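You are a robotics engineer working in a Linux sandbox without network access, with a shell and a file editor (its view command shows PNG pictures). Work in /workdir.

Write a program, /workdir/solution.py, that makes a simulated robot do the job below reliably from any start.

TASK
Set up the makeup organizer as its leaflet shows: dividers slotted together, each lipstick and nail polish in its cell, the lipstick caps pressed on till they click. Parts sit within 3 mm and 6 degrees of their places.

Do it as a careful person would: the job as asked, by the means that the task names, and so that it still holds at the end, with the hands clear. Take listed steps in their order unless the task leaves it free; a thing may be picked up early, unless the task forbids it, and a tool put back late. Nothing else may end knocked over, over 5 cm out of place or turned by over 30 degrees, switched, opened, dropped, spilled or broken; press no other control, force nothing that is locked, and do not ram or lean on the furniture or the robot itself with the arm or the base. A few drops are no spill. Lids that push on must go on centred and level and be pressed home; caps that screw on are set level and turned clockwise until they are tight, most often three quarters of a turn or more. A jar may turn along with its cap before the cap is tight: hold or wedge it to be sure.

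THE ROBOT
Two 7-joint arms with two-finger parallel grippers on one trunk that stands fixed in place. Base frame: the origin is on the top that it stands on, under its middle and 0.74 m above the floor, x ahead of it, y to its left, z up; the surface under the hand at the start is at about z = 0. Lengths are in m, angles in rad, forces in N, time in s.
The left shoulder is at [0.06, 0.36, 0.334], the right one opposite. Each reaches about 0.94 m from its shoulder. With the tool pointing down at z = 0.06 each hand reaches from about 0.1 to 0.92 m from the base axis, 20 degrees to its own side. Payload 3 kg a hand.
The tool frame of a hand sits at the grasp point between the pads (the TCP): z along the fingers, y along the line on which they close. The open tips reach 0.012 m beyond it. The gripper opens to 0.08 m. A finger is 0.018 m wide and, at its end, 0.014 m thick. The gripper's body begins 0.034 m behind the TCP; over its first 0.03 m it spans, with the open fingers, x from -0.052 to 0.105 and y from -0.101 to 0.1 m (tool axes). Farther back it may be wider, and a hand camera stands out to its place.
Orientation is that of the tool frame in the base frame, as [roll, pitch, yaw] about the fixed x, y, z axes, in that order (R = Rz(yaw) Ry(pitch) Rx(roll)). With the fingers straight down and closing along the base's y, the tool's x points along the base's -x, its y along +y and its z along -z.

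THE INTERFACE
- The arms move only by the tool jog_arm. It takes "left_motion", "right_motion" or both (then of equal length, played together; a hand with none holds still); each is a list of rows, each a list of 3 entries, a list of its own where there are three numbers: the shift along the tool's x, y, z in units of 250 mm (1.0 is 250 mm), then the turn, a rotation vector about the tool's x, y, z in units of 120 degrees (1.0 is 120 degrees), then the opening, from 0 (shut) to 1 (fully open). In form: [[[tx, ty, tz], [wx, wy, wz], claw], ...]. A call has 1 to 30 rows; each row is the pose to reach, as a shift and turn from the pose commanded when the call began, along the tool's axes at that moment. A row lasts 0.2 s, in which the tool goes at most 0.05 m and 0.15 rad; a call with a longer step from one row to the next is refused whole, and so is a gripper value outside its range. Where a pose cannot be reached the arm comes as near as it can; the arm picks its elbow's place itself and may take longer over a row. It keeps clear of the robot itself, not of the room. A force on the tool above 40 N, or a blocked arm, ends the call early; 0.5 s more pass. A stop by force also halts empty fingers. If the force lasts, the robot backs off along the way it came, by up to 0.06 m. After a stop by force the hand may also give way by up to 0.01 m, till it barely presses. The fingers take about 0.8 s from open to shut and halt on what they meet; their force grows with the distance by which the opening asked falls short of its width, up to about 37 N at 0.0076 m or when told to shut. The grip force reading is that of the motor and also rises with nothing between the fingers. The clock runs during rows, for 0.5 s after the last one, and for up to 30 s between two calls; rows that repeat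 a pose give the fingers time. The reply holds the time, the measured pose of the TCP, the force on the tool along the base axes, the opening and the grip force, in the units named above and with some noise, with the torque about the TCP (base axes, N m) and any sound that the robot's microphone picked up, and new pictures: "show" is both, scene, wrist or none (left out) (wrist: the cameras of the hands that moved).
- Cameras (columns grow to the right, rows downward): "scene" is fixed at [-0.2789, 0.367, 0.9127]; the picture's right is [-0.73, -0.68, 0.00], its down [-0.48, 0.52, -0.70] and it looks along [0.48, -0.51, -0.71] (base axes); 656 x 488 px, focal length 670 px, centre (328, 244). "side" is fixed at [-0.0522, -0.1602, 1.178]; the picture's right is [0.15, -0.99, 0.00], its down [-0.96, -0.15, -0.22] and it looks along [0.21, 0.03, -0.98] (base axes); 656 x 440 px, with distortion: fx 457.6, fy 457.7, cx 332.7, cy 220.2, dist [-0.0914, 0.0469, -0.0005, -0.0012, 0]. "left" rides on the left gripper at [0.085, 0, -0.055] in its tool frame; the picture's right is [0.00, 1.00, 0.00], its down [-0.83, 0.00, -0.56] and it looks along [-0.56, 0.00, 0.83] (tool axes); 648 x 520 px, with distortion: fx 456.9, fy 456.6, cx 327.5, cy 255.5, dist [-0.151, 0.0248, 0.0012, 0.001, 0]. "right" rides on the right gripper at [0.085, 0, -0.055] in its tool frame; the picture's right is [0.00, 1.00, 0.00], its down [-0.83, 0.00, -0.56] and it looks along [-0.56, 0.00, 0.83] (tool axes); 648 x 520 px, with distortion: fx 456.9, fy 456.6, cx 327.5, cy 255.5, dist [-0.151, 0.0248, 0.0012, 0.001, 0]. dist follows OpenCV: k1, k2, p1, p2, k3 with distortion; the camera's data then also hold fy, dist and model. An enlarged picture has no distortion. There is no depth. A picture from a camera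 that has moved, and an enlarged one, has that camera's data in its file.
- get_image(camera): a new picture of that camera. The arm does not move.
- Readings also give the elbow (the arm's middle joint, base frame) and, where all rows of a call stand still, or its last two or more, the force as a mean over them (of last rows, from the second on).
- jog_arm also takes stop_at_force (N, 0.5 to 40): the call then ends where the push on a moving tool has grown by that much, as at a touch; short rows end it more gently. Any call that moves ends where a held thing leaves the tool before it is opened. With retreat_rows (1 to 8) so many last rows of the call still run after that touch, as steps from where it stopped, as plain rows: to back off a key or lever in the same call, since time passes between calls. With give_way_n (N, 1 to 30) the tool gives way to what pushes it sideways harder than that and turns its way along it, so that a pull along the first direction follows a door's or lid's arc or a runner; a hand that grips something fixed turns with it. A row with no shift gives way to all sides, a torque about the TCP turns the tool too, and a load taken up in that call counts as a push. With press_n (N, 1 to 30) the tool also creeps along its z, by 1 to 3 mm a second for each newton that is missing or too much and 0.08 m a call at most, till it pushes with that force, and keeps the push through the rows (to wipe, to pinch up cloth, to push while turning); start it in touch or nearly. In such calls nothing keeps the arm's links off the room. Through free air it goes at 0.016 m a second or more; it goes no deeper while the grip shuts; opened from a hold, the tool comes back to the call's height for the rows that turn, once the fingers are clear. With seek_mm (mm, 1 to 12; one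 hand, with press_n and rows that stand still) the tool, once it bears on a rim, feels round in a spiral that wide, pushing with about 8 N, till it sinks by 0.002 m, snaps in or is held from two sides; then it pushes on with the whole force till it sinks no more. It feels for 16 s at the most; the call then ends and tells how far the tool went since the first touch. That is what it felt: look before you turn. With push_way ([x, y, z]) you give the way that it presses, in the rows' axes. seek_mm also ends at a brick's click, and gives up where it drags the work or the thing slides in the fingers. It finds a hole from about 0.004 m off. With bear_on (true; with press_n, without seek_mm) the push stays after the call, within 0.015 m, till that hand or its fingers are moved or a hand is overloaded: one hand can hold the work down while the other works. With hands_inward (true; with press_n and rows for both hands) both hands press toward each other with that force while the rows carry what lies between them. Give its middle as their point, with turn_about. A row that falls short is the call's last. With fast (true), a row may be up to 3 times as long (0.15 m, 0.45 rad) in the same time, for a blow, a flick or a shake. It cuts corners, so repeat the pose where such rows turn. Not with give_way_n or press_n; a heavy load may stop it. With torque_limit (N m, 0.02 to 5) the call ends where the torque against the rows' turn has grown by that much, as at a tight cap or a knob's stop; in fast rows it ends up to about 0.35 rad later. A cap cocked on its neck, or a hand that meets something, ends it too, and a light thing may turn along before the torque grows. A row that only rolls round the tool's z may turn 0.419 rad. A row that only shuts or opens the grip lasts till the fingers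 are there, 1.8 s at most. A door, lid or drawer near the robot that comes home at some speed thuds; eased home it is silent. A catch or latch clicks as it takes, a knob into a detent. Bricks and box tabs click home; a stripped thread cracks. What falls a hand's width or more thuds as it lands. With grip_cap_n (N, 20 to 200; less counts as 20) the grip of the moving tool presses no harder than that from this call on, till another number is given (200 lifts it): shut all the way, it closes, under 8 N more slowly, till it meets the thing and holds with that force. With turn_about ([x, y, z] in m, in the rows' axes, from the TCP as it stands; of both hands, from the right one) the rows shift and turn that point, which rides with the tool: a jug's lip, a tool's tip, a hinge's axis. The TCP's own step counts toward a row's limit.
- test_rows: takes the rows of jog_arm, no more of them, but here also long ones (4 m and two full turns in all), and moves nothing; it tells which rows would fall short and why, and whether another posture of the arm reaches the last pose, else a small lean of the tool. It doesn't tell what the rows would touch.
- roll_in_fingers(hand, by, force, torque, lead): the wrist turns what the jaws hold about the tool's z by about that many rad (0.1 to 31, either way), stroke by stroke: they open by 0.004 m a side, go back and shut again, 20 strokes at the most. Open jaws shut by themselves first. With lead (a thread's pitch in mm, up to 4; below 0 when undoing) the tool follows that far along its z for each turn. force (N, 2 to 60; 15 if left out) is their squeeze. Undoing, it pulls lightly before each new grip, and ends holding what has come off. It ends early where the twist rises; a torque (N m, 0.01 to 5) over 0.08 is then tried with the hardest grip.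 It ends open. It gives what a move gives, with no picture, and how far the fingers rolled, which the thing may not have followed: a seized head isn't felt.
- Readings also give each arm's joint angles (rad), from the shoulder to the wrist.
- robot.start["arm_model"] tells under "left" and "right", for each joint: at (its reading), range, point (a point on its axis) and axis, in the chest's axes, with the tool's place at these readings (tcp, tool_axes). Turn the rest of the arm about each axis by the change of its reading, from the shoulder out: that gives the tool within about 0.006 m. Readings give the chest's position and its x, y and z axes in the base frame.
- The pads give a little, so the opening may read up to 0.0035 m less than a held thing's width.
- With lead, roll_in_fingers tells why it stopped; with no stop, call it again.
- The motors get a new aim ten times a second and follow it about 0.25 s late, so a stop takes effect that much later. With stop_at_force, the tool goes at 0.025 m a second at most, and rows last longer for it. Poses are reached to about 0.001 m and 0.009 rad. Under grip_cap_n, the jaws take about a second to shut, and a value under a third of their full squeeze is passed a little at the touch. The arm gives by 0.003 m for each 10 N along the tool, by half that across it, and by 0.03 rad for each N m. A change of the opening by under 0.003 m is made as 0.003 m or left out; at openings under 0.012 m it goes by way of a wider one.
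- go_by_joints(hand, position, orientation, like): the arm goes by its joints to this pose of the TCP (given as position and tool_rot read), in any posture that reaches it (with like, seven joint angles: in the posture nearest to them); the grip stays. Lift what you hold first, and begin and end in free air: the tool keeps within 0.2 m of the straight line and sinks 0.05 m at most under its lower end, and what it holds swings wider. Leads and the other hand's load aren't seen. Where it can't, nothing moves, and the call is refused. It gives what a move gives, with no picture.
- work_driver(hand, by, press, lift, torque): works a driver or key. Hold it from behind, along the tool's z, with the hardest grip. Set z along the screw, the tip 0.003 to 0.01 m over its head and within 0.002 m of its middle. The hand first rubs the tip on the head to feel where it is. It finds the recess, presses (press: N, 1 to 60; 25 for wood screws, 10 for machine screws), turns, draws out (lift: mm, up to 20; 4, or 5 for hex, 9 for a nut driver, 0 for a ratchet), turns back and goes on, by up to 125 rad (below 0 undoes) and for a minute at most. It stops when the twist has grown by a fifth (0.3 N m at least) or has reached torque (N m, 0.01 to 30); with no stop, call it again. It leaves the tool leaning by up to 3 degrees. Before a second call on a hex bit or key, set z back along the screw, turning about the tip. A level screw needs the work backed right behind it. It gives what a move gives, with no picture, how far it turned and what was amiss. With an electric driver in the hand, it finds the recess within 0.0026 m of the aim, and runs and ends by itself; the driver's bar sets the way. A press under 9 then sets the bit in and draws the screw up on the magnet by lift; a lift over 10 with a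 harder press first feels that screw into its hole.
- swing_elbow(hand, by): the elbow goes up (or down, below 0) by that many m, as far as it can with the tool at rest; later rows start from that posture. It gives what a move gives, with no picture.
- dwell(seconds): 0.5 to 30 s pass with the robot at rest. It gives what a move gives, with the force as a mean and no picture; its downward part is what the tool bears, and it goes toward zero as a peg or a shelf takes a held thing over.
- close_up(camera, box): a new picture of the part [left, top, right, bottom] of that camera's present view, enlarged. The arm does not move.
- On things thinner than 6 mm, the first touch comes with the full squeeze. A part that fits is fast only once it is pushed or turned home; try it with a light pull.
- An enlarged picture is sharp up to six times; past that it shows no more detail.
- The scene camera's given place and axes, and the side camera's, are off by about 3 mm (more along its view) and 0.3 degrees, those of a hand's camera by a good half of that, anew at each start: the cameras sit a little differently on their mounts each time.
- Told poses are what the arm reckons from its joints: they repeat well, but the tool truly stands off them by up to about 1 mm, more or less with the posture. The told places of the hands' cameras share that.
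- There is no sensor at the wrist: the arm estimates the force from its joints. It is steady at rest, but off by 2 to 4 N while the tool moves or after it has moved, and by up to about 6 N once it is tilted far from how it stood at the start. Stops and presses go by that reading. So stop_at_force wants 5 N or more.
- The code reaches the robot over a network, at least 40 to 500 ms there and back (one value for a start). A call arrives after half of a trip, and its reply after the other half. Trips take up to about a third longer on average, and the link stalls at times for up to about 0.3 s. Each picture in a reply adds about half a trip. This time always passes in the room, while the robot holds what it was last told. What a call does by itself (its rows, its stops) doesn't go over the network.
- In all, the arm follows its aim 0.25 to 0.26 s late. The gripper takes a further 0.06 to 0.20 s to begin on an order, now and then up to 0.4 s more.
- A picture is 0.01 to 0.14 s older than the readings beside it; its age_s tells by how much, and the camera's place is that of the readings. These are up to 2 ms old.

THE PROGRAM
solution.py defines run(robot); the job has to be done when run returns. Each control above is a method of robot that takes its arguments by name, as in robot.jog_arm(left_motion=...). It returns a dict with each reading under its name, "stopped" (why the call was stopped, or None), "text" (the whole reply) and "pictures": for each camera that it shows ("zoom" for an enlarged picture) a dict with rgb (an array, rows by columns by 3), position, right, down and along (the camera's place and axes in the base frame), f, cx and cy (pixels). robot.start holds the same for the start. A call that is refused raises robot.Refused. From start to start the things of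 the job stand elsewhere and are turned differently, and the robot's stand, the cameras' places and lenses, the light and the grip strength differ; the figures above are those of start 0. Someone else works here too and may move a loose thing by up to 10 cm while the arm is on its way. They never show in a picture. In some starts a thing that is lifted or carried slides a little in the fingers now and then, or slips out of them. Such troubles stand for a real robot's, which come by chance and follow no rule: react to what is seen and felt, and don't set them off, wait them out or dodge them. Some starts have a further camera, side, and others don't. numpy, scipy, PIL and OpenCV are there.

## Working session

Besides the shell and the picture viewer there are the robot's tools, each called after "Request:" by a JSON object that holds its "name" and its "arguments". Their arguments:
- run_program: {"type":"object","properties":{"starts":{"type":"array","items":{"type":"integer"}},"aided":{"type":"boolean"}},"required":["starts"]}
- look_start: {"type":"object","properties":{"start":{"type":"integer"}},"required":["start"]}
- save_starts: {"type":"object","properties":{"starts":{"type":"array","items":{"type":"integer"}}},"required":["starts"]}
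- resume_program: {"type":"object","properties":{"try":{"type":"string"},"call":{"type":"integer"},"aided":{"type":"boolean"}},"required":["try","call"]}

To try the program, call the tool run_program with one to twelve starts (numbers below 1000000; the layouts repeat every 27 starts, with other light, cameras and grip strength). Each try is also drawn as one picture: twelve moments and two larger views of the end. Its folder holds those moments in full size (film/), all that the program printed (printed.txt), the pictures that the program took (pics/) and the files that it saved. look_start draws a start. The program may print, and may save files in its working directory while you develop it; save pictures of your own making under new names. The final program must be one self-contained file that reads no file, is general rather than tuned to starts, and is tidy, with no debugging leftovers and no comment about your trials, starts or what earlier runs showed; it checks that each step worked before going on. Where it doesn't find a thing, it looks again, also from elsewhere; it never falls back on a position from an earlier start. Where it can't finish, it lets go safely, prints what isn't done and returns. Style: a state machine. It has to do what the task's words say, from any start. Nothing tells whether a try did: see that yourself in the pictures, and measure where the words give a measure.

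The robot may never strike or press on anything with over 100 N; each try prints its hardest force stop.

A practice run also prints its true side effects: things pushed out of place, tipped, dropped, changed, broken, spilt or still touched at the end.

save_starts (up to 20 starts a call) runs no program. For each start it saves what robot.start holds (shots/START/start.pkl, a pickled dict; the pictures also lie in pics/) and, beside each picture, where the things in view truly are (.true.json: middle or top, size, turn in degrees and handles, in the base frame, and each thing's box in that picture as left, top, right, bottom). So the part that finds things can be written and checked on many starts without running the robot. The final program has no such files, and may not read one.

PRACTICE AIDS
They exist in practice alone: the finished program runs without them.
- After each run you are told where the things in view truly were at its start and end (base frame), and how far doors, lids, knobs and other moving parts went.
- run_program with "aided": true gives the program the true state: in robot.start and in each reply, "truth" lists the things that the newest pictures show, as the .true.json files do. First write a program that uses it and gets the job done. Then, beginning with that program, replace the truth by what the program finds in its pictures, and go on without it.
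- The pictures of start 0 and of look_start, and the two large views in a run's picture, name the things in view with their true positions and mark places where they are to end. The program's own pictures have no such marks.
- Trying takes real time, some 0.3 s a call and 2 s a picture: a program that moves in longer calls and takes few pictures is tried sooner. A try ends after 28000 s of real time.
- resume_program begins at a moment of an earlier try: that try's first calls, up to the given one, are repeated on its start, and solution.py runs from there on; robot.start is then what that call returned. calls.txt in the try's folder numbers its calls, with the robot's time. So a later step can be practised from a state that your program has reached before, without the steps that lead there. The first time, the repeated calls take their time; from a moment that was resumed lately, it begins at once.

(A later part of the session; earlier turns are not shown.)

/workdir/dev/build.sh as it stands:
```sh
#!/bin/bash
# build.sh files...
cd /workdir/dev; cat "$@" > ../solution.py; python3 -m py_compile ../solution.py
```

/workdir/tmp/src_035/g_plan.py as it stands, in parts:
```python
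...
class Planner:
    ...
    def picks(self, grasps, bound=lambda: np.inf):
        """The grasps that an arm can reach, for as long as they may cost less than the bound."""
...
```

Request:
{"name": "run_program", "arguments": {"starts": [212,213,214,215,216,217,218,219,220,221,222,223]}}

```text
start 212: the program ran to its end; ended at 1471 s after 827 calls; force stops 0; side effects: none; picture: runs/036_start212/film.png
truly, at the start (base frame, m): makeup organizer middle [0.314, -0.022, 0.017], turned 103.0 degrees; long divider middle [0.418, 0.163, 0.022], turned -85.0 degrees; short divider middle [0.378, 0.16, 0.022], turned -85.0 degrees; short divider middle [0.338, 0.156, 0.022], turned -85.0 degrees; short divider middle [0.299, 0.152, 0.022], turned -85.0 degrees; red lipstick middle [0.456, -0.108, 0.033], turned 136.0 degrees; red nail polish middle [0.369, -0.467, 0.036], turned -104.0 degrees; pink lipstick middle [0.343, -0.149, 0.033], turned -162.0 degrees; pink nail polish middle [0.267, -0.173, 0.036], turned -177.0 degrees; orange lipstick middle [0.205, -0.254, 0.033], turned -105.0 degrees; orange nail polish middle [0.184, -0.156, 0.036], turned -5.0 degrees; purple lipstick middle [0.454, -0.517, 0.033], turned -150.0 degrees; purple nail polish middle [0.515, -0.549, 0.036], turned -25.0 degrees; lipstick cap middle [0.272, -0.23, 0.012], turned 26.0 degrees; lipstick cap middle [0.336, -0.198, 0.012], turned 94.0 degrees; lipstick cap middle [0.47, -0.391, 0.012], turned 134.0 degrees
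truly, at the end (base frame, m): makeup organizer middle [0.314, -0.023, 0.017], turned 103.0 degrees; long divider middle [0.319, -0.022, 0.024], turned -78.0 degrees; short divider middle [0.323, -0.062, 0.024], turned -167.0 degrees; short divider middle [0.314, -0.023, 0.024], turned -168.0 degrees; short divider middle [0.306, 0.017, 0.024], turned -167.0 degrees; red lipstick middle [0.347, -0.077, 0.043], turned 118.0 degrees; red nail polish middle [0.312, -0.085, 0.046], turned -77.0 degrees; pink lipstick middle [0.339, -0.037, 0.043], turned 83.0 degrees; pink nail polish middle [0.303, -0.045, 0.046], turned -168.0 degrees; orange lipstick middle [0.33, 0.0, 0.043], turned 162.0 degrees; orange nail polish middle [0.294, -0.006, 0.046], turned 103.0 degrees; purple lipstick middle [0.321, 0.041, 0.043], turned 176.0 degrees; purple nail polish middle [0.285, 0.032, 0.046], turned 13.0 degrees; lipstick cap middle [0.321, 0.041, 0.063], turned 47.0 degrees; lipstick cap middle [0.339, -0.037, 0.063], turned 57.0 degrees; lipstick cap middle [0.33, 0.0, 0.063], turned 54.0 degrees

start 213: the program ran to its end; ended at 1415 s after 617 calls; force stops 0; side effects: none; picture: runs/036_start213/film.png
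truly, at the start (base frame, m): makeup organizer middle [0.388, -0.139, 0.017], turned 5.0 degrees; long divider middle [0.408, 0.118, 0.022], turned -102.0 degrees; short divider middle [0.369, 0.126, 0.022], turned -102.0 degrees; short divider middle [0.329, 0.134, 0.022], turned -102.0 degrees; short divider middle [0.29, 0.142, 0.022], turned -102.0 degrees; red lipstick middle [0.162, -0.459, 0.033], turned 161.0 degrees; red nail polish middle [0.242, -0.048, 0.036], turned 35.0 degrees; pink lipstick middle [0.317, -0.489, 0.033], turned -145.0 degrees; pink nail polish middle [0.102, -0.153, 0.036], turned -40.0 degrees; orange lipstick middle [0.496, -0.333, 0.033], turned -85.0 degrees; orange nail polish middle [0.346, -0.012, 0.036], turned 40.0 degrees; purple lipstick middle [0.245, -0.176, 0.033], turned -58.0 degrees; purple nail polish middle [0.346, -0.324, 0.036], turned 166.0 degrees; lipstick cap middle [0.237, -0.4, 0.012], turned 161.0 degrees; lipstick cap middle [0.394, -0.459, 0.012], turned -178.0 degrees; lipstick cap middle [0.296, -0.405, 0.012], turned 132.0 degrees
truly, at the end (base frame, m): makeup organizer middle [0.388, -0.139, 0.017], turned 5.0 degrees; long divider middle [0.389, -0.143, 0.024], turned -175.0 degrees; short divider middle [0.425, 0.275, 0.014], turned 0.0 degrees; short divider middle [0.349, -0.142, 0.024], turned 95.0 degrees; short divider middle [0.388, -0.139, 0.024], turned 96.0 degrees; red lipstick middle [0.162, -0.459, 0.033], turned 161.0 degrees; red nail polish middle [0.242, -0.048, 0.036], turned 35.0 degrees; pink lipstick middle [0.317, -0.489, 0.033], turned -145.0 degrees; pink nail polish middle [0.102, -0.153, 0.036], turned -40.0 degrees; orange lipstick middle [0.496, -0.333, 0.033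], turned -85.0 degrees; orange nail polish middle [0.346, -0.012, 0.036], turned 40.0 degrees; purple lipstick middle [0.245, -0.176, 0.033], turned -58.0 degrees; purple nail polish middle [0.346, -0.324, 0.036], turned 166.0 degrees; lipstick cap middle [0.237, -0.4, 0.012], turned 161.0 degrees; lipstick cap middle [0.394, -0.459, 0.012], turned -178.0 degrees; lipstick cap middle [0.296, -0.405, 0.012], turned 132.0 degrees
setback: the short divider is not where it was
setback: the short divider is not where it was
setback: the short divider has been taken too often
setback: the short divider has been taken too often
setback: the short divider has been taken too often
setback: the short divider has been taken too often
setback: the short divider has been taken too often
setback: the short divider has been taken too often
setback: the short divider has been taken too often
setback: the short divider has been taken too often
setback: the short divider has been taken too often
setback: the short divider has been taken too often
setback: the short divider has been taken too often
setback: the short divider has been taken too often
setback: the short divider has been taken too often
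not done: short divider
not done: red lipstick
not done: pink lipstick
not done: orange lipstick
not done: purple lipstick
not done: cap of the red lipstick
not done: cap of the pink lipstick
not done: cap of the orange lipstick
not done: cap of the purple lipstick
not done: red nail polish
not done: pink nail polish
not done: orange nail polish
not done: purple nail polish

start 214: the program ran to its end; ended at 1833 s after 935 calls; force stops 0; side effects: none; picture: runs/036_start214/film.png
truly, at the start (base frame, m): makeup organizer middle [0.155, -0.125, 0.017], turned 116.0 degrees; long divider middle [0.492, 0.249, 0.022], turned -85.0 degrees; short divider middle [0.452, 0.246, 0.022], turned -85.0 degrees; short divider middle [0.412, 0.243, 0.022], turned -85.0 degrees; short divider middle [0.372, 0.239, 0.022], turned -85.0 degrees; red lipstick middle [0.465, -0.146, 0.033], turned 121.0 degrees; red nail polish middle [0.373, -0.043, 0.036], turned 6.0 degrees; pink lipstick middle [0.311, -0.052, 0.033], turned -36.0 degrees; pink nail polish middle [0.386, -0.112, 0.036], turned -118.0 degrees; orange lipstick middle [0.452, -0.227, 0.033], turned 58.0 degrees; orange nail polish middle [0.303, -0.19, 0.036], turned 106.0 degrees; purple lipstick middle [0.453, -0.042, 0.033], turned 86.0 degrees; purple nail polish middle [0.367, -0.404, 0.036], turned 30.0 degrees; lipstick cap middle [0.191, 0.057, 0.012], turned -36.0 degrees; lipstick cap middle [0.531, -0.371, 0.012], turned 123.0 degrees; lipstick cap middle [0.173, -0.302, 0.012], turned -31.0 degrees
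truly, at the end (base frame, m): makeup organizer middle [0.155, -0.126, 0.017], turned 116.0 degrees; long divider middle [0.158, -0.124, 0.024], turned 116.0 degrees; short divider middle [0.154, -0.126, 0.024], turned -154.0 degrees; short divider middle [0.172, -0.162, 0.024], turned -154.0 degrees; short divider middle [0.137, -0.09, 0.024], turned -154.0 degrees; red lipstick middle [0.199, -0.171, 0.043], turned 12.0 degrees; red nail polish middle [0.373, -0.043, 0.036], turned 6.0 degrees; pink lipstick middle [0.181, -0.135, 0.043], turned 20.0 degrees; pink nail polish middle [0.276, 0.075, 0.036], turned -74.0 degrees; orange lipstick middle [0.164, -0.099, 0.043], turned -36.0 degrees; orange nail polish middle [0.303, -0.19, 0.036], turned 106.0 degrees; purple lipstick middle [0.148, -0.063, 0.043], turned 52.0 degrees; purple nail polish middle [0.367, -0.404, 0.036], turned 30.0 degrees; lipstick cap middle [0.199, -0.171, 0.063], turned -40.0 degrees; lipstick cap middle [0.181, -0.135, 0.063], turned 72.0 degrees; lipstick cap middle [0.14, -0.262, 0.012], turned 57.0 degrees
setback: things near the lipstick cap have moved
setback: the lipstick cap did not go in
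setback: no way to take the lipstick cap
setback: no way to take the lipstick cap
setback: no way to take the lipstick cap
setback: no way to take the lipstick cap
setback: no way to take the lipstick cap
setback: no way to take the lipstick cap
setback: no way to take the lipstick cap
setback: no way to take the lipstick cap
setback: no way to take the lipstick cap
setback: no way to take the lipstick cap
setback: no way to take the lipstick cap
setback: no way to take the lipstick cap
setback: no way to take the lipstick cap
not done: cap of the purple lipstick
not done: red nail polish
not done: pink nail polish
not done: orange nail polish
not done: purple nail polish

start 215: the program ran to its end; ended at 1885 s after 860 calls; force stops 0; side effects: none; picture: runs/036_start215/film.png
truly, at the start (base frame, m): makeup organizer middle [0.348, -0.144, 0.017], turned -5.0 degrees; long divider middle [0.368, 0.16, 0.022], turned -99.0 degrees; short divider middle [0.329, 0.166, 0.022], turned -99.0 degrees; short divider middle [0.289, 0.173, 0.022], turned -99.0 degrees; short divider middle [0.25, 0.179, 0.022], turned -99.0 degrees; red lipstick middle [0.456, -0.431, 0.033], turned -133.0 degrees; red nail polish middle [0.294, -0.048, 0.036], turned -128.0 degrees; pink lipstick middle [0.292, -0.331, 0.033], turned 53.0 degrees; pink nail polish middle [0.412, -0.245, 0.036], turned 47.0 degrees; orange lipstick middle [0.374, -0.309, 0.033], turned -78.0 degrees; orange nail polish middle [0.443, -0.021, 0.036], turned -90.0 degrees; purple lipstick middle [0.072, -0.092, 0.033], turned 177.0 degrees; purple nail polish middle [0.329, -0.235, 0.036], turned -119.0 degrees; lipstick cap middle [0.151, -0.257, 0.012], turned -44.0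 degrees; lipstick cap middle [0.228, -0.4, 0.012], turned -126.0 degrees; lipstick cap middle [0.584, -0.256, 0.012], turned -140.0 degrees
truly, at the end (base frame, m): makeup organizer middle [0.348, -0.144, 0.017], turned -5.0 degrees; long divider middle [0.347, -0.148, 0.024], turned 175.0 degrees; short divider middle [0.388, -0.147, 0.024], turned 85.0 degrees; short divider middle [0.308, -0.14, 0.024], turned 85.0 degrees; short divider middle [0.348, -0.144, 0.024], turned 85.0 degrees; red lipstick middle [0.286, -0.161, 0.043], turned -108.0 degrees; red nail polish middle [0.289, -0.122, 0.046], turned 176.0 degrees; pink lipstick middle [0.326, -0.163, 0.043], turned 18.0 degrees; pink nail polish middle [0.329, -0.126, 0.046], turned -4.0 degrees; orange lipstick middle [0.364, -0.166, 0.043], turned -7.0 degrees; orange nail polish middle [0.368, -0.13, 0.046], turned -5.0 degrees; purple lipstick middle [0.407, -0.17, 0.043], turned 172.0 degrees; purple nail polish middle [0.408, -0.133, 0.046], turned 176.0 degrees; lipstick cap middle [0.407, -0.17, 0.063], turned 53.0 degrees; lipstick cap middle [0.364, -0.166, 0.063], turned 15.0 degrees; lipstick cap middle [0.286, -0.161, 0.063], turned 41.0 degrees
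setback: the lipstick cap did not go in

start 216: the program ran to its end; ended at 1701 s after 807 calls; force stops 0; side effects: none; picture: runs/036_start216/film.png
truly, at the start (base frame, m): makeup organizer middle [0.223, -0.211, 0.017], turned 176.0 degrees; long divider middle [0.37, 0.174, 0.022], turned -90.0 degrees; short divider middle [0.33, 0.174, 0.022], turned -90.0 degrees; short divider middle [0.29, 0.174, 0.022], turned -90.0 degrees; short divider middle [0.25, 0.174, 0.022], turned -90.0 degrees; red lipstick middle [0.301, -0.115, 0.033], turned 129.0 degrees; red nail polish middle [0.393, -0.152, 0.036], turned -4.0 degrees; pink lipstick middle [0.553, -0.507, 0.033], turned 6.0 degrees; pink nail polish middle [0.22, -0.526, 0.036], turned 25.0 degrees; orange lipstick middle [0.094, -0.17, 0.033], turned -32.0 degrees; orange nail polish middle [0.332, -0.471, 0.036], turned -71.0 degrees; purple lipstick middle [0.374, -0.276, 0.033], turned -32.0 degrees; purple nail polish middle [0.284, -0.346, 0.036], turned 152.0 degrees; lipstick cap middle [0.303, 0.005, 0.012], turned -3.0 degrees; lipstick cap middle [0.357, -0.082, 0.012], turned -132.0 degrees; lipstick cap middle [0.356, -0.332, 0.012], turned -12.0 degrees
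truly, at the end (base frame, m): makeup organizer middle [0.222, -0.211, 0.017], turned 176.0 degrees; long divider middle [0.222, -0.207, 0.024], turned -4.0 degrees; short divider middle [0.222, -0.211, 0.024], turned -94.0 degrees; short divider middle [0.262, -0.214, 0.024], turned -94.0 degrees; short divider middle [0.182, -0.208, 0.024], turned -94.0 degrees; red lipstick middle [0.283, -0.194, 0.043], turned 126.0 degrees; red nail polish middle [0.281, -0.23, 0.046], turned -95.0 degrees; pink lipstick middle [0.243, -0.193, 0.043], turned 62.0 degrees; pink nail polish middle [0.241, -0.228, 0.046], turned 176.0 degrees; orange lipstick middle [0.205, -0.19, 0.043], turned -51.0 degrees; orange nail polish middle [0.201, -0.225, 0.046], turned 176.0 degrees; purple lipstick middle [0.165, -0.187, 0.043], turned -111.0 degrees; purple nail polish middle [0.161, -0.222, 0.046], turned -94.0 degrees; lipstick cap middle [0.243, -0.193, 0.063], turned 145.0 degrees; lipstick cap middle [0.165, -0.187, 0.063], turned 41.0 degrees; lipstick cap middle [0.283, -0.194, 0.063], turned 41.0 degrees

start 217: the program ran to its end; ended at 1509 s after 845 calls; force stops 0; side effects: none; picture: runs/036_start217/film.png
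truly, at the start (base frame, m): makeup organizer middle [0.232, -0.134, 0.017], turned -9.0 degrees; long divider middle [0.4, 0.158, 0.022], turned -127.0 degrees; short divider middle [0.368, 0.182, 0.022], turned -127.0 degrees; short divider middle [0.336, 0.206, 0.022], turned -127.0 degrees; short divider middle [0.303, 0.23, 0.022], turned -127.0 degrees; red lipstick middle [0.552, -0.437, 0.033], turned -24.0 degrees; red nail polish middle [0.388, -0.28, 0.036], turned -120.0 degrees; pink lipstick middle [0.177, 0.076, 0.033], turned -46.0 degrees; pink nail polish middle [0.257, -0.015, 0.036], turned -42.0 degrees; orange lipstick middle [0.303, -0.236, 0.033], turned -138.0 degrees; orange nail polish middle [0.438, -0.074, 0.036], turned -99.0 degrees; purple lipstick middle [0.404, -0.015, 0.033], turned -27.0 degrees; purple nail polish middle [0.42, -0.444, 0.036], turned 166.0 degrees; lipstick cap middle [0.21, -0.33, 0.012], turned 80.0 degrees; lipstick cap middle [0.302, -0.418, 0.012], turned 13.0 degrees; lipstick cap middle [0.072, -0.117, 0.012], turned 18.0 degrees
truly, at the end (base frame, m): makeup organizer middle [0.232, -0.134, 0.017], turned -9.0 degrees; long divider middle [0.232, -0.138, 0.024], turned -8.0 degrees; short divider middle [0.233, -0.133, 0.024], turned 81.0 degrees; short divider middle [0.272, -0.14, 0.024], turned 81.0 degrees; short divider middle [0.193, -0.128, 0.024], turned 81.0 degrees; red lipstick middle [0.171, -0.144, 0.043], turned 102.0 degrees; red nail polish middle [0.176, -0.108, 0.046], turned -98.0 degrees; pink lipstick middle [0.209, -0.15, 0.043], turned -25.0 degrees; pink nail polish middle [0.215, -0.115, 0.046], turned -99.0 degrees; orange lipstick middle [0.25, -0.158, 0.043], turned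 94.0 degrees; orange nail polish middle [0.254, -0.12, 0.046], turned -97.0 degrees; purple lipstick middle [0.289, -0.163, 0.043], turned -96.0 degrees; purple nail polish middle [0.294, -0.127, 0.046], turned -98.0 degrees; lipstick cap middle [0.25, -0.158, 0.063], turned 21.0 degrees; lipstick cap middle [0.209, -0.15, 0.063], turned -38.0 degrees; lipstick cap middle [0.289, -0.163, 0.063], turned 50.0 degrees
setback: the short divider did not go in
setback: the short divider did not go in
setback: the short divider did not go in
setback: the short divider did not go in

start 218: the program ran to its end; ended at 1605 s after 897 calls; force stops 0; side effects: none; picture: runs/036_start218/film.png
truly, at the start (base frame, m): makeup organizer middle [0.299, -0.044, 0.017], turned 81.0 degrees; long divider middle [0.416, 0.136, 0.022], turned -118.0 degrees; short divider middle [0.38, 0.155, 0.022], turned -118.0 degrees; short divider middle [0.345, 0.173, 0.022], turned -118.0 degrees; short divider middle [0.309, 0.192, 0.022], turned -118.0 degrees; red lipstick middle [0.377, -0.434, 0.033], turned -173.0 degrees; red nail polish middle [0.287, -0.362, 0.036], turned 64.0 degrees; pink lipstick middle [0.152, -0.227, 0.033], turned -91.0 degrees; pink nail polish middle [0.461, -0.145, 0.036], turned -63.0 degrees; orange lipstick middle [0.382, -0.584, 0.033], turned 165.0 degrees; orange nail polish middle [0.627, -0.397, 0.036], turned -27.0 degrees; purple lipstick middle [0.141, -0.465, 0.033], turned -19.0 degrees; purple nail polish middle [0.237, -0.191, 0.036], turned -138.0 degrees; lipstick cap middle [0.266, -0.424, 0.012], turned -74.0 degrees; lipstick cap middle [0.273, -0.571, 0.012], turned 143.0 degrees; lipstick cap middle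 [0.421, -0.283, 0.012], turned -141.0 degrees
truly, at the end (base frame, m): makeup organizer middle [0.382, -0.066, 0.017], turned 80.0 degrees; long divider middle [0.386, -0.066, 0.024], turned -101.0 degrees; short divider middle [0.375, -0.105, 0.024], turned 170.0 degrees; short divider middle [0.389, -0.026, 0.024], turned 170.0 degrees; short divider middle [0.382, -0.066, 0.024], turned 170.0 degrees; red lipstick middle [0.391, -0.13, 0.043], turned -64.0 degrees; red nail polish middle [0.355, -0.122, 0.046], turned -11.0 degrees; pink lipstick middle [0.399, -0.088, 0.043], turned -86.0 degrees; pink nail polish middle [0.363, -0.083, 0.046], turned 169.0 degrees; orange lipstick middle [0.405, -0.05, 0.043], turned -145.0 degrees; orange nail polish middle [0.37, -0.044, 0.046], turned -101.0 degrees; purple lipstick middle [0.413, -0.01, 0.043], turned 90.0 degrees; purple nail polish middle [0.377, -0.005, 0.046], turned -9.0 degrees; lipstick cap middle [0.391, -0.13, 0.063], turned 34.0 degrees; lipstick cap middle [0.405, -0.05, 0.063], turned 49.0 degrees; lipstick cap middle [0.399, -0.088, 0.063], turned 36.0 degrees
setback: the views of the tray disagree
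setback: the lipstick cap did not go in
setback: the lipstick cap did not go in
setback: the lipstick cap did not go in

start 219: the program ran to its end; ended at 1610 s after 886 calls; force stops 0; side effects: none; picture: runs/036_start219/film.png
truly, at the start (base frame, m): makeup organizer middle [0.288, -0.088, 0.017], turned -63.0 degrees; long divider middle [0.428, 0.22, 0.022], turned -118.0 degrees; short divider middle [0.393, 0.239, 0.022], turned -118.0 degrees; short divider middle [0.357, 0.258, 0.022], turned -118.0 degrees; short divider middle [0.322, 0.277, 0.022], turned -118.0 degrees; red lipstick middle [0.487, 0.043, 0.033], turned -20.0 degrees; red nail polish middle [0.309, -0.281, 0.036], turned -169.0 degrees; pink lipstick middle [0.139, 0.001, 0.033], turned -70.0 degrees; pink nail polish middle [0.267, -0.356, 0.036], turned 97.0 degrees; orange lipstick middle [0.42, -0.102, 0.033], turned 140.0 degrees; orange nail polish middle [0.253, -0.421, 0.036], turned 1.0 degrees; purple lipstick middle [0.243, -0.281, 0.033], turned 135.0 degrees; purple nail polish middle [0.413, -0.011, 0.036], turned 169.0 degrees; lipstick cap middle [0.148, 0.073, 0.012], turned 156.0 degrees; lipstick cap middle [0.142, -0.177, 0.012], turned 16.0 degrees; lipstick cap middle [0.078, -0.228, 0.012], turned 139.0 degrees
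truly, at the end (base frame, m): makeup organizer middle [0.288, -0.088, 0.017], turned -63.0 degrees; long divider middle [0.284, -0.09, 0.024], turned 118.0 degrees; short divider middle [0.269, -0.053, 0.024], turned 27.0 degrees; short divider middle [0.288, -0.088, 0.024], turned 27.0 degrees; short divider middle [0.306, -0.124, 0.024], turned 28.0 degrees; red lipstick middle [0.242, -0.044, 0.043], turned -37.0 degrees; red nail polish middle [0.275, -0.028, 0.046], turned 117.0 degrees; pink lipstick middle [0.261, -0.08, 0.043], turned -118.0 degrees; pink nail polish middle [0.293, -0.065, 0.046], turned 117.0 degrees; orange lipstick middle [0.279, -0.115, 0.043], turned -163.0 degrees; orange nail polish middle [0.311, -0.099, 0.046], turned 28.0 degrees; purple lipstick middle [0.298, -0.152, 0.043], turned 27.0 degrees; purple nail polish middle [0.33, -0.134, 0.046], turned 120.0 degrees; lipstick cap middle [0.279, -0.115, 0.063], turned -33.0 degrees; lipstick cap middle [0.261, -0.08, 0.063], turned -19.0 degrees; lipstick cap middle [0.298, -0.152, 0.063], turned -94.0 degrees
setback: the short divider did not go in
setback: the short divider did not go in
setback: the lipstick cap did not go in

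start 220: the program ran to its end; ended at 1449 s after 817 calls; force stops 0; side effects: none; picture: runs/036_start220/film.png
truly, at the start (base frame, m): makeup organizer middle [0.385, -0.09, 0.017], turned 40.0 degrees; long divider middle [0.362, 0.104, 0.022], turned -115.0 degrees; short divider middle [0.326, 0.121, 0.022], turned -115.0 degrees; short divider middle [0.29, 0.138, 0.022], turned -115.0 degrees; short divider middle [0.253, 0.155, 0.022], turned -115.0 degrees; red lipstick middle [0.398, -0.319, 0.033], turned -154.0 degrees; red nail polish middle [0.496, -0.369, 0.036], turned -161.0 degrees; pink lipstick middle [0.146, 0.026, 0.033], turned 172.0 degrees; pink nail polish middle [0.193, -0.165, 0.036], turned -112.0 degrees; orange lipstick middle [0.296, -0.243, 0.033], turned -162.0 degrees; orange nail polish middle [0.312, -0.331, 0.036], turned -47.0 degrees; purple lipstick middle [0.513, -0.527, 0.033], turned 45.0 degrees; purple nail polish middle [0.377, -0.223, 0.036], turned 164.0 degrees; lipstick cap middle [0.24, -0.475, 0.012], turned -10.0 degrees; lipstick cap middle [0.244, -0.047, 0.012], turned -14.0 degrees; lipstick cap middle [0.459, -0.496, 0.012], turned 103.0 degrees
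truly, at the end (base frame, m): makeup organizer middle [0.384, -0.091, 0.017], turned 40.0 degrees; long divider middle [0.387, -0.094, 0.024], turned -140.0 degrees; short divider middle [0.415, -0.065, 0.024], turned 130.0 degrees; short divider middle [0.354, -0.116, 0.024], turned 130.0 degrees; short divider middle [0.384, -0.09, 0.024], turned 130.0 degrees; red lipstick middle [0.352, -0.145, 0.043], turned -159.0 degrees; red nail polish middle [0.328, -0.117, 0.046], turned -50.0 degrees; pink lipstick middle [0.381, -0.119, 0.043], turned 122.0 degrees; pink nail polish middle [0.359, -0.091, 0.046], turned -49.0 degrees; orange lipstick middle [0.413, -0.092, 0.043], turned 177.0 degrees; orange nail polish middle [0.389, -0.066, 0.046], turned -140.0 degrees; purple lipstick middle [0.443, -0.067, 0.043], turned 55.0 degrees; purple nail polish middle [0.42, -0.04, 0.046], turned 130.0 degrees; lipstick cap middle [0.381, -0.119, 0.063], turned 10.0 degrees; lipstick cap middle [0.443, -0.067, 0.063], turned -127.0 degrees; lipstick cap middle [0.413, -0.092, 0.063], turned 55.0 degrees
setback: the lipstick cap did not go in
setback: the lipstick cap did not go in

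start 221: the program ran to its end; ended at 1987 s after 872 calls; force stops 0; side effects: none; picture: runs/036_start221/film.png
truly, at the start (base frame, m): makeup organizer middle [0.322, -0.127, 0.017], turned -85.0 degrees; long divider middle [0.376, 0.137, 0.022], turned -109.0 degrees; short divider middle [0.339, 0.15, 0.022], turned -109.0 degrees; short divider middle [0.301, 0.163, 0.022], turned -109.0 degrees; short divider middle [0.263, 0.176, 0.022], turned -109.0 degrees; red lipstick middle [0.197, -0.313, 0.033], turned -64.0 degrees; red nail polish middle [0.365, -0.416, 0.036], turned 146.0 degrees; pink lipstick middle [0.343, -0.264, 0.033], turned 93.0 degrees; pink nail polish middle [0.281, -0.37, 0.036], turned 97.0 degrees; orange lipstick middle [0.292, -0.279, 0.033], turned 97.0 degrees; orange nail polish middle [0.316, -0.474, 0.036], turned -19.0 degrees; purple lipstick middle [0.126, -0.073, 0.033], turned -126.0 degrees; purple nail polish middle [0.423, -0.483, 0.036], turned 58.0 degrees; lipstick cap middle [0.42, 0.015, 0.012], turned 54.0 degrees; lipstick cap middle [0.195, -0.15, 0.012], turned 89.0 degrees; lipstick cap middle [0.413, -0.238, 0.012], turned 127.0 degrees
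truly, at the end (base frame, m): makeup organizer middle [0.322, -0.126, 0.017], turned -85.0 degrees; long divider middle [0.318, -0.126, 0.024], turned -85.0 degrees; short divider middle [0.325, -0.166, 0.024], turned 4.0 degrees; short divider middle [0.318, -0.087, 0.024], turned 4.0 degrees; short divider middle [0.322, -0.126, 0.024], turned 4.0 degrees; red lipstick middle [0.299, -0.068, 0.043], turned -105.0 degrees; red nail polish middle [0.332, -0.066, 0.046], turned -175.0 degrees; pink lipstick middle [0.301, -0.107, 0.043], turned -7.0 degrees; pink nail polish middle [0.336, -0.105, 0.046], turned 5.0 degrees; orange lipstick middle [0.304, -0.149, 0.043], turned -32.0 degrees; orange nail polish middle [0.34, -0.144, 0.046], turned 6.0 degrees; purple lipstick middle [0.307, -0.188, 0.043], turned -151.0 degrees; purple nail polish middle [0.343, -0.185, 0.046], turned 94.0 degrees; lipstick cap middle [0.301, -0.107, 0.063], turned -56.0 degrees; lipstick cap middle [0.307, -0.188, 0.063], turned -28.0 degrees; lipstick cap middle [0.299, -0.068, 0.063], turned 51.0 degrees

start 222: the program ran to its end; ended at 1734 s after 919 calls; force stops 0; side effects: none; picture: runs/036_start222/film.png
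truly, at the start (base frame, m): makeup organizer middle [0.364, -0.065, 0.017], turned -83.0 degrees; long divider middle [0.456, 0.097, 0.022], turned -91.0 degrees; short divider middle [0.416, 0.098, 0.022], turned -91.0 degrees; short divider middle [0.376, 0.098, 0.022], turned -91.0 degrees; short divider middle [0.336, 0.099, 0.022], turned -91.0 degrees; red lipstick middle [0.148, -0.481, 0.033], turned 47.0 degrees; red nail polish middle [0.327, -0.273, 0.036], turned -64.0 degrees; pink lipstick middle [0.261, 0.043, 0.033], turned 77.0 degrees; pink nail polish middle [0.41, -0.442, 0.036], turned -79.0 degrees; orange lipstick middle [0.394, -0.514, 0.033], turned -35.0 degrees; orange nail polish middle [0.2, -0.121, 0.036], turned 27.0 degrees; purple lipstick middle [0.33, -0.195, 0.033], turned -40.0 degrees; purple nail polish middle [0.271, -0.503, 0.036], turned -78.0 degrees; lipstick cap middle [0.203, -0.465, 0.012], turned -68.0 degrees; lipstick cap middle [0.403, -0.375, 0.012], turned 150.0 degrees; lipstick cap middle [0.252, -0.298, 0.012], turned 147.0 degrees
truly, at the end (base frame, m): makeup organizer middle [0.275, -0.075, 0.017], turned -73.0 degrees; long divider middle [0.271, -0.076, 0.024], turned -73.0 degrees; short divider middle [0.275, -0.075, 0.024], turned 17.0 degrees; short divider middle [0.264, -0.036, 0.024], turned 17.0 degrees; short divider middle [0.287, -0.113, 0.024], turned 17.0 degrees; red lipstick middle [0.238, -0.023, 0.043], turned 93.0 degrees; red nail polish middle [0.274, -0.013, 0.046], turned -72.0 degrees; pink lipstick middle [0.249, -0.061, 0.043], turned 123.0 degrees; pink nail polish middle [0.284, -0.051, 0.046], turned -73.0 degrees; orange lipstick middle [0.262, -0.1, 0.043], turned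 57.0 degrees; orange nail polish middle [0.297, -0.089, 0.046], turned 17.0 degrees; purple lipstick middle [0.274, -0.139, 0.043], turned 157.0 degrees; purple nail polish middle [0.307, -0.127, 0.046], turned -73.0 degrees; lipstick cap middle [0.274, -0.139, 0.063], turned -30.0 degrees; lipstick cap middle [0.238, -0.023, 0.063], turned 61.0 degrees; lipstick cap middle [0.249, -0.061, 0.063], turned 57.0 degrees
setback: the views of the tray disagree

start 223: the program ran to its end; ended at 1697 s after 813 calls; force stops 0; side effects: none; picture: runs/036_start223/film.png
truly, at the start (base frame, m): makeup organizer middle [0.317, -0.011, 0.017], turned 178.0 degrees; long divider middle [0.388, 0.14, 0.022], turned -113.0 degrees; short divider middle [0.352, 0.156, 0.022], turned -113.0 degrees; short divider middle [0.315, 0.171, 0.022], turned -113.0 degrees; short divider middle [0.278, 0.187, 0.022], turned -113.0 degrees; red lipstick middle [0.398, -0.319, 0.033], turned 140.0 degrees; red nail polish middle [0.386, -0.444, 0.036], turned -109.0 degrees; pink lipstick middle [0.233, -0.167, 0.033], turned 152.0 degrees; pink nail polish middle [0.238, -0.48, 0.036], turned -5.0 degrees; orange lipstick middle [0.178, -0.202, 0.033], turned -28.0 degrees; orange nail polish middle [0.357, -0.105, 0.036], turned -75.0 degrees; purple lipstick middle [0.294, -0.339, 0.033], turned -125.0 degrees; purple nail polish middle [0.365, -0.232, 0.036], turned 38.0 degrees; lipstick cap middle [0.311, 0.069, 0.012], turned 161.0 degrees; lipstick cap middle [0.336, -0.531, 0.012], turned -63.0 degrees; lipstick cap middle [0.266, -0.106, 0.012], turned 132.0 degrees
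truly, at the end (base frame, m): makeup organizer middle [0.316, -0.011, 0.017], turned 178.0 degrees; long divider middle [0.316, -0.007, 0.024], turned 178.0 degrees; short divider middle [0.355, -0.012, 0.024], turned -92.0 degrees; short divider middle [0.276, -0.009, 0.024], turned -92.0 degrees; short divider middle [0.316, -0.011, 0.024], turned -92.0 degrees; red lipstick middle [0.377, 0.007, 0.043], turned 33.0 degrees; red nail polish middle [0.375, -0.03, 0.046], turned -2.0 degrees; pink lipstick middle [0.336, 0.009, 0.043], turned -120.0 degrees; pink nail polish middle [0.335, -0.028, 0.046], turned -92.0 degrees; orange lipstick middle [0.297, 0.01, 0.043], turned -105.0 degrees; orange nail polish middle [0.295, -0.026, 0.046], turned -92.0 degrees; purple lipstick middle [0.258, 0.011, 0.043], turned 142.0 degrees; purple nail polish middle [0.255, -0.024, 0.046], turned -2.0 degrees; lipstick cap middle [0.258, 0.011, 0.063], turned -138.0 degrees; lipstick cap middle [0.377, 0.007, 0.063], turned 43.0 degrees; lipstick cap middle [0.297, 0.01, 0.063], turned -47.0 degrees
setback: the lipstick cap is not where it was
```

View /workdir/runs/036_start213/film.png

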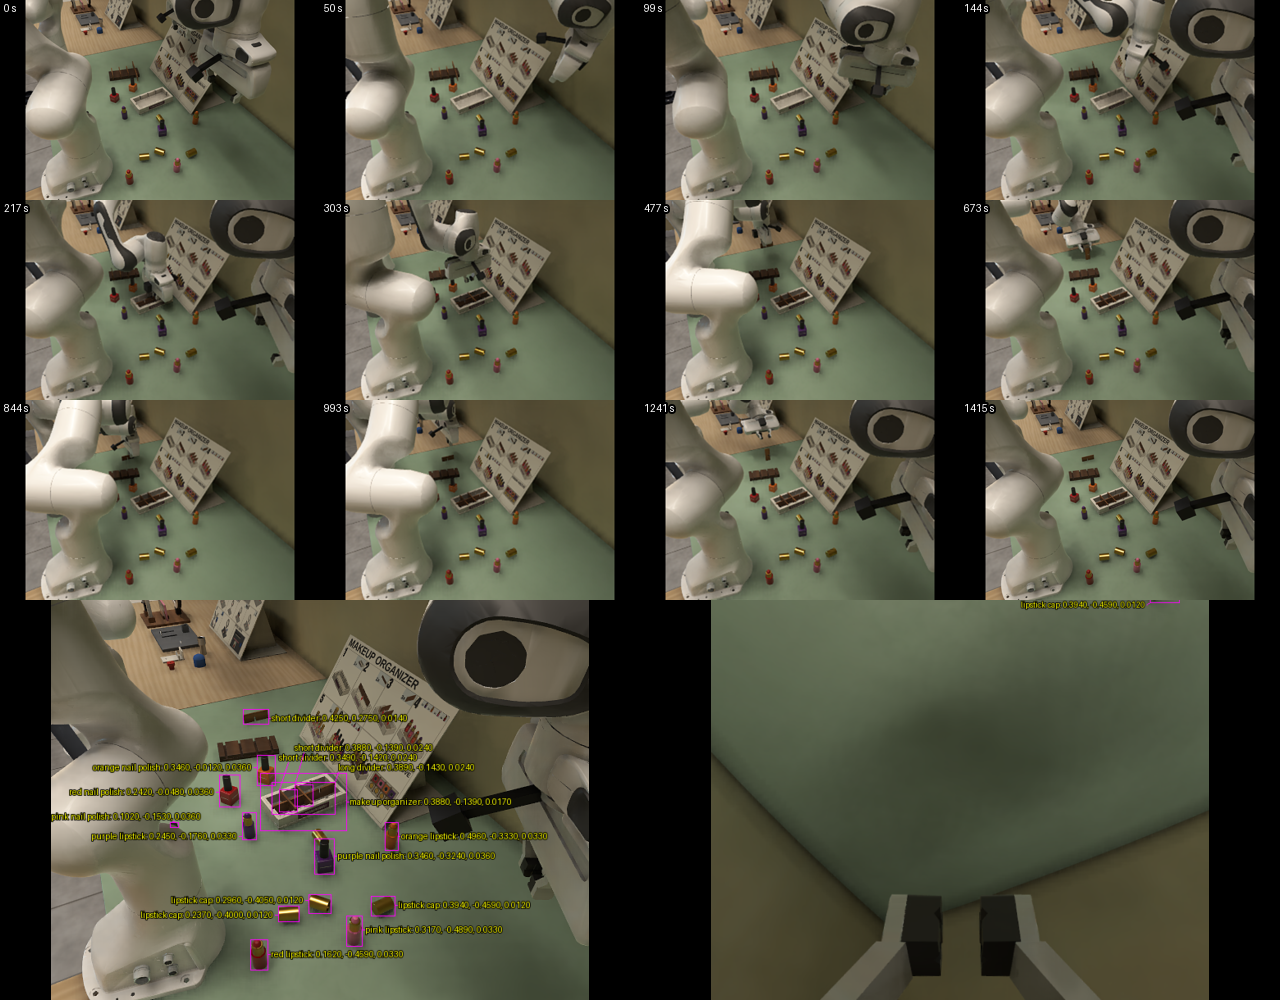

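View /workdir/runs/036_start214/film.png

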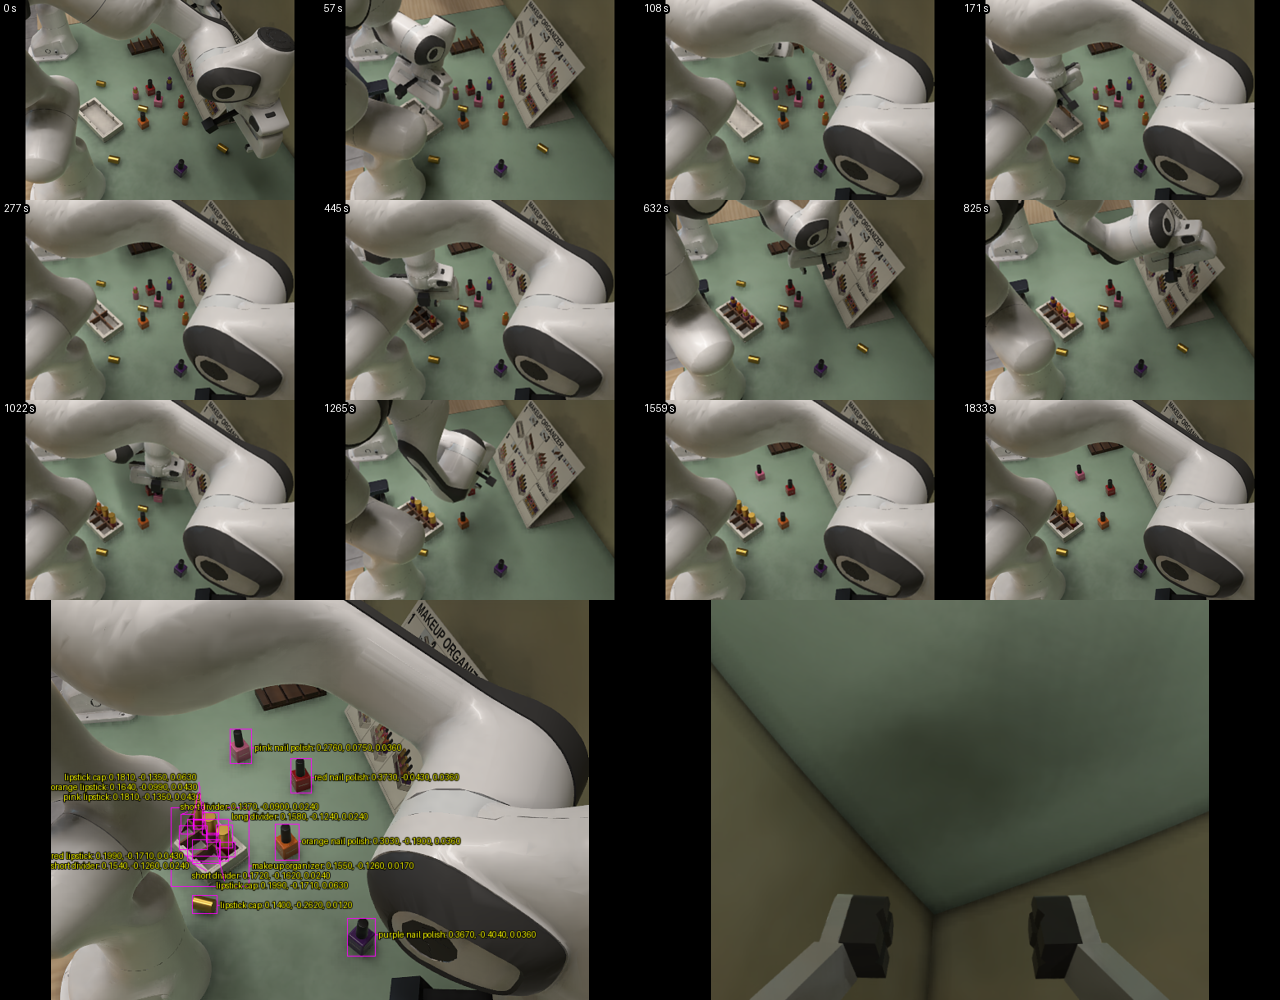

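```bash
cd /workdir; awk 'NR>=175' runs/036_start213/calls.txt | awk '{printf "%s %s %s; ", $1,$2,substr($4,1,5)}' | cut -c1-3000; ls runs/036_start213/pics | grep png | tr '\n' ' ' | cut -c1-2500
```

```text
175 352.1 jog_a; 176 354.9 jog_a; 177 356.6 jog_a; 178 356.9 get_i; 179 357.4 close; 180 360.3 go_by; 181 362.9 go_by; 182 363.3 get_i; 183 364.4 close; 184 366.6 jog_a; 185 371.0 jog_a; 186 371.3 get_i; 187 372.8 close; 188 375.5 jog_a; 189 380.0 jog_a; 190 384.4 jog_a; 191 386.5 jog_a; 192 389.3 jog_a; 193 390.9 jog_a; 194 391.2 get_i; 195 392.3 close; 196 395.0 go_by; 197 397.3 go_by; 198 399.6 go_by; 199 401.7 go_by; 200 403.9 go_by; 201 404.2 get_i; 202 405.4 close; 203 429.7 jog_a; 204 432.0 go_by; 205 434.0 go_by; 206 436.0 go_by; 207 438.9 go_by; 208 441.1 go_by; 209 443.5 go_by; 210 445.7 go_by; 211 446.1 get_i; 212 446.8 close; 213 448.0 jog_a; 214 452.2 jog_a; 215 452.5 get_i; 216 453.2 close; 217 454.5 jog_a; 218 457.7 jog_a; 219 459.5 jog_a; 220 462.3 jog_a; 221 463.9 jog_a; 222 464.2 get_i; 223 464.8 close; 224 473.4 go_by; 225 475.5 go_by; 226 475.9 get_i; 227 476.5 close; 228 482.9 jog_a; 229 485.4 jog_a; 230 487.0 jog_a; 231 489.8 jog_a; 232 491.4 jog_a; 233 491.7 get_i; 234 492.3 close; 235 510.9 jog_a; 236 514.1 go_by; 237 517.2 go_by; 238 517.5 get_i; 239 518.1 close; 240 519.3 jog_a; 241 523.5 jog_a; 242 523.9 get_i; 243 524.4 close; 244 525.7 jog_a; 245 528.9 jog_a; 246 530.8 jog_a; 247 533.6 jog_a; 248 535.1 jog_a; 249 535.5 get_i; 250 536.0 close; 251 543.7 go_by; 252 544.1 get_i; 253 544.6 close; 254 551.2 jog_a; 255 553.6 jog_a; 256 555.4 jog_a; 257 558.2 jog_a; 258 559.8 jog_a; 259 560.1 get_i; 260 562.7 go_by; 261 564.5 go_by; 262 567.0 go_by; 263 568.9 go_by; 264 570.7 go_by; 265 573.2 go_by; 266 575.2 go_by; 267 575.5 get_i; 268 578.6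 go_by; 269 578.9 get_i; 270 581.8 go_by; 271 583.7 go_by; 272 586.6 go_by; 273 588.7 go_by; 274 590.4 go_by; 275 592.1 go_by; 276 592.5 get_i; 277 595.4 go_by; 278 598.0 go_by; 279 599.8 go_by; 280 601.6 go_by; 281 604.2 go_by; 282 606.0 go_by; 283 606.3 get_i; 284 628.3 jog_a; 285 630.1 go_by; 286 631.9 go_by; 287 632.2 get_i; 288 632.8 close; 289 634.0 jog_a; 290 638.2 jog_a; 291 638.6 get_i; 292 639.1 close; 293 640.4 jog_a; 294 643.6 jog_a; 295 645.7 jog_a; 296 647.5 jog_a; 297 650.6 jog_a; 298 652.2 jog_a; 299 652.5 get_i; 300 653.0 close; 301 658.5 go_by; 302 660.1 go_by; 303 661.9 go_by; 304 663.7 go_by; 305 666.0 go_by; 306 666.3 get_i; 307 666.8 close; 308 673.2 jog_a; 309 675.9 jog_a; 310 677.5 jog_a; 311 680.6 jog_a; 312 682.2 jog_a; 313 682.5 get_i; 314 683.2 close; 315 702.2 jog_a; 316 704.2 go_by; 317 706.1 go_by; 318 708.0 go_by; 319 711.0 go_by; 320 712.9 go_by; 321 715.6 go_by; 322 717.3 go_by; 323 718.8 go_by; 324 719.1 get_i; 325 719.7 close; 326 720.9 jog_a; 327 724.3 jog_a; 328 724.6 get_i; 329 725.1 close; 330 726.4 jog_a; 331 730.5 jog_a; 332 732.4 jog_a; 333 735.2 jog_a; 334 736.9 jog_a; 335 737.4 get_i; 336 737.9 close; 337 746.0 go_by; 338 748.4 go_by; 339 750.1 go_by; 340 752.7 go_by; 341 754.5 go_by; 342 756.4 go_by; 343 757.5 go_by; 344 757.8 get_i; 345 758.3 close; 346 764.7 jog_a; 347 767.4 jog_a; 348 769.0 jog_a; 349 772.1 jog_a; 350 773.8 jog_a; 351 774.
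000_left.png 000_right.png 000_scene.png 000_side.png 006_left.png 008_left.png 012_left.png 021_right.png 025_right.png 028_right.png 035_right.png 038_right.png 043_right.png 050_right.png 055_right.png 060_right.png 064_right.png 073_left.png 076_left.png 079_left.png 083_left.png 087_left.png 090_left.png 094_left.png 100_left.png 101_zoom.png 105_left.png 106_zoom.png 113_left.png 114_zoom.png 118_left.png 119_zoom.png 123_left.png 124_zoom.png 135_left.png 136_zoom.png 138_left.png 139_zoom.png 151_right.png 152_zoom.png 156_right.png 157_zoom.png 163_right.png 164_zoom.png 168_right.png 169_zoom.png 172_right.png 173_zoom.png 181_right.png 183_zoom.png 189_left.png 190_zoom.png 200_right.png 202_zoom.png 205_right.png 206_zoom.png 212_right.png 214_zoom.png 217_right.png 218_zoom.png 221_right.png 222_zoom.png 230_right.png 231_zoom.png 238_left.png 239_zoom.png 249_right.png 250_zoom.png 253_right.png 255_zoom.png 261_right.png 262_zoom.png 265_right.png 266_zoom.png 273_right.png 274_zoom.png 279_right.png 280_zoom.png 283_right.png 284_zoom.png 290_right.png 291_zoom.png 294_right.png 295_zoom.png 301_right.png 310_left.png 312_left.png 319_right.png 327_left.png 331_left.png 332_zoom.png 336_left.png 337_zoom.png 344_left.png 345_zoom.png 351_left.png 352_zoom.png 359_left.png 360_zoom.png 371_right.png 372_zoom.png 375_right.png 376_zoom.png 382_right.png 383_zoom.png 392_right.png 393_zoom.png 399_right.png 400_zoom.png 405_right.png 406_zoom.png 409_right.png 410_zoom.png 416_right.png 417_zoom.png 423_right.png 424_zoom.png 431_right.png 432_zoom.png 435_right.png 436_zoom.png 439_right.png 440_zoom.png 447_right.png 448_zoom.png 450_right.png 451_zoom.png 457_right.png 458_zoom.png 460_right.png 461_zoom.png 465_right.png 466_zoom.png 472_right.png 473_zoom.png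 475_right.png 476_zoom.png 482_right.png 483_zoom.png 487_right.png 488_zoom.png 491_right.png 492_zoom.png 498_right.png 499_zoom.png 501_right.png 502_zoom.png 508_right.png 509_zoom.png 513_right.png 514_zoom.png 517_right.png 518_zoom.png 524_right.png 525_zoom.png 527_right.png 528_zoom.png 534_right.png 542_left.png 550_right.png 557_left.png 564_right.png 573_left.png 574_zoom.png 577_left.png 578_zoom.png 585_left.png 586_zoom.png 592_left.png 593_zoom.png 599_left.png 600_zoom.png 611_right.png 612_zoom.png 615_right.png 616_zoom.png 622_right.png 623_zoom.png 631_right.png 632_zoom.png 639_right.png 640_zoom.png 644_right.png 645_zoom.png 648_right.png 649_zoom.png 655_righ
```

```bash
cd /workdir/dev; cat > exp13.py <<'E'
def HOOK(job,name):
    if max(job.setbacks.values(),default=0)>=3 and any('no way' in k for k in job.setbacks): raise Stop
    if any(t.is_divider and n>=2 for t,n in job.picks.items()): raise Stop
E
./build.sh src/*.py dbg.py exp13.py
```

```text
(no output)
```

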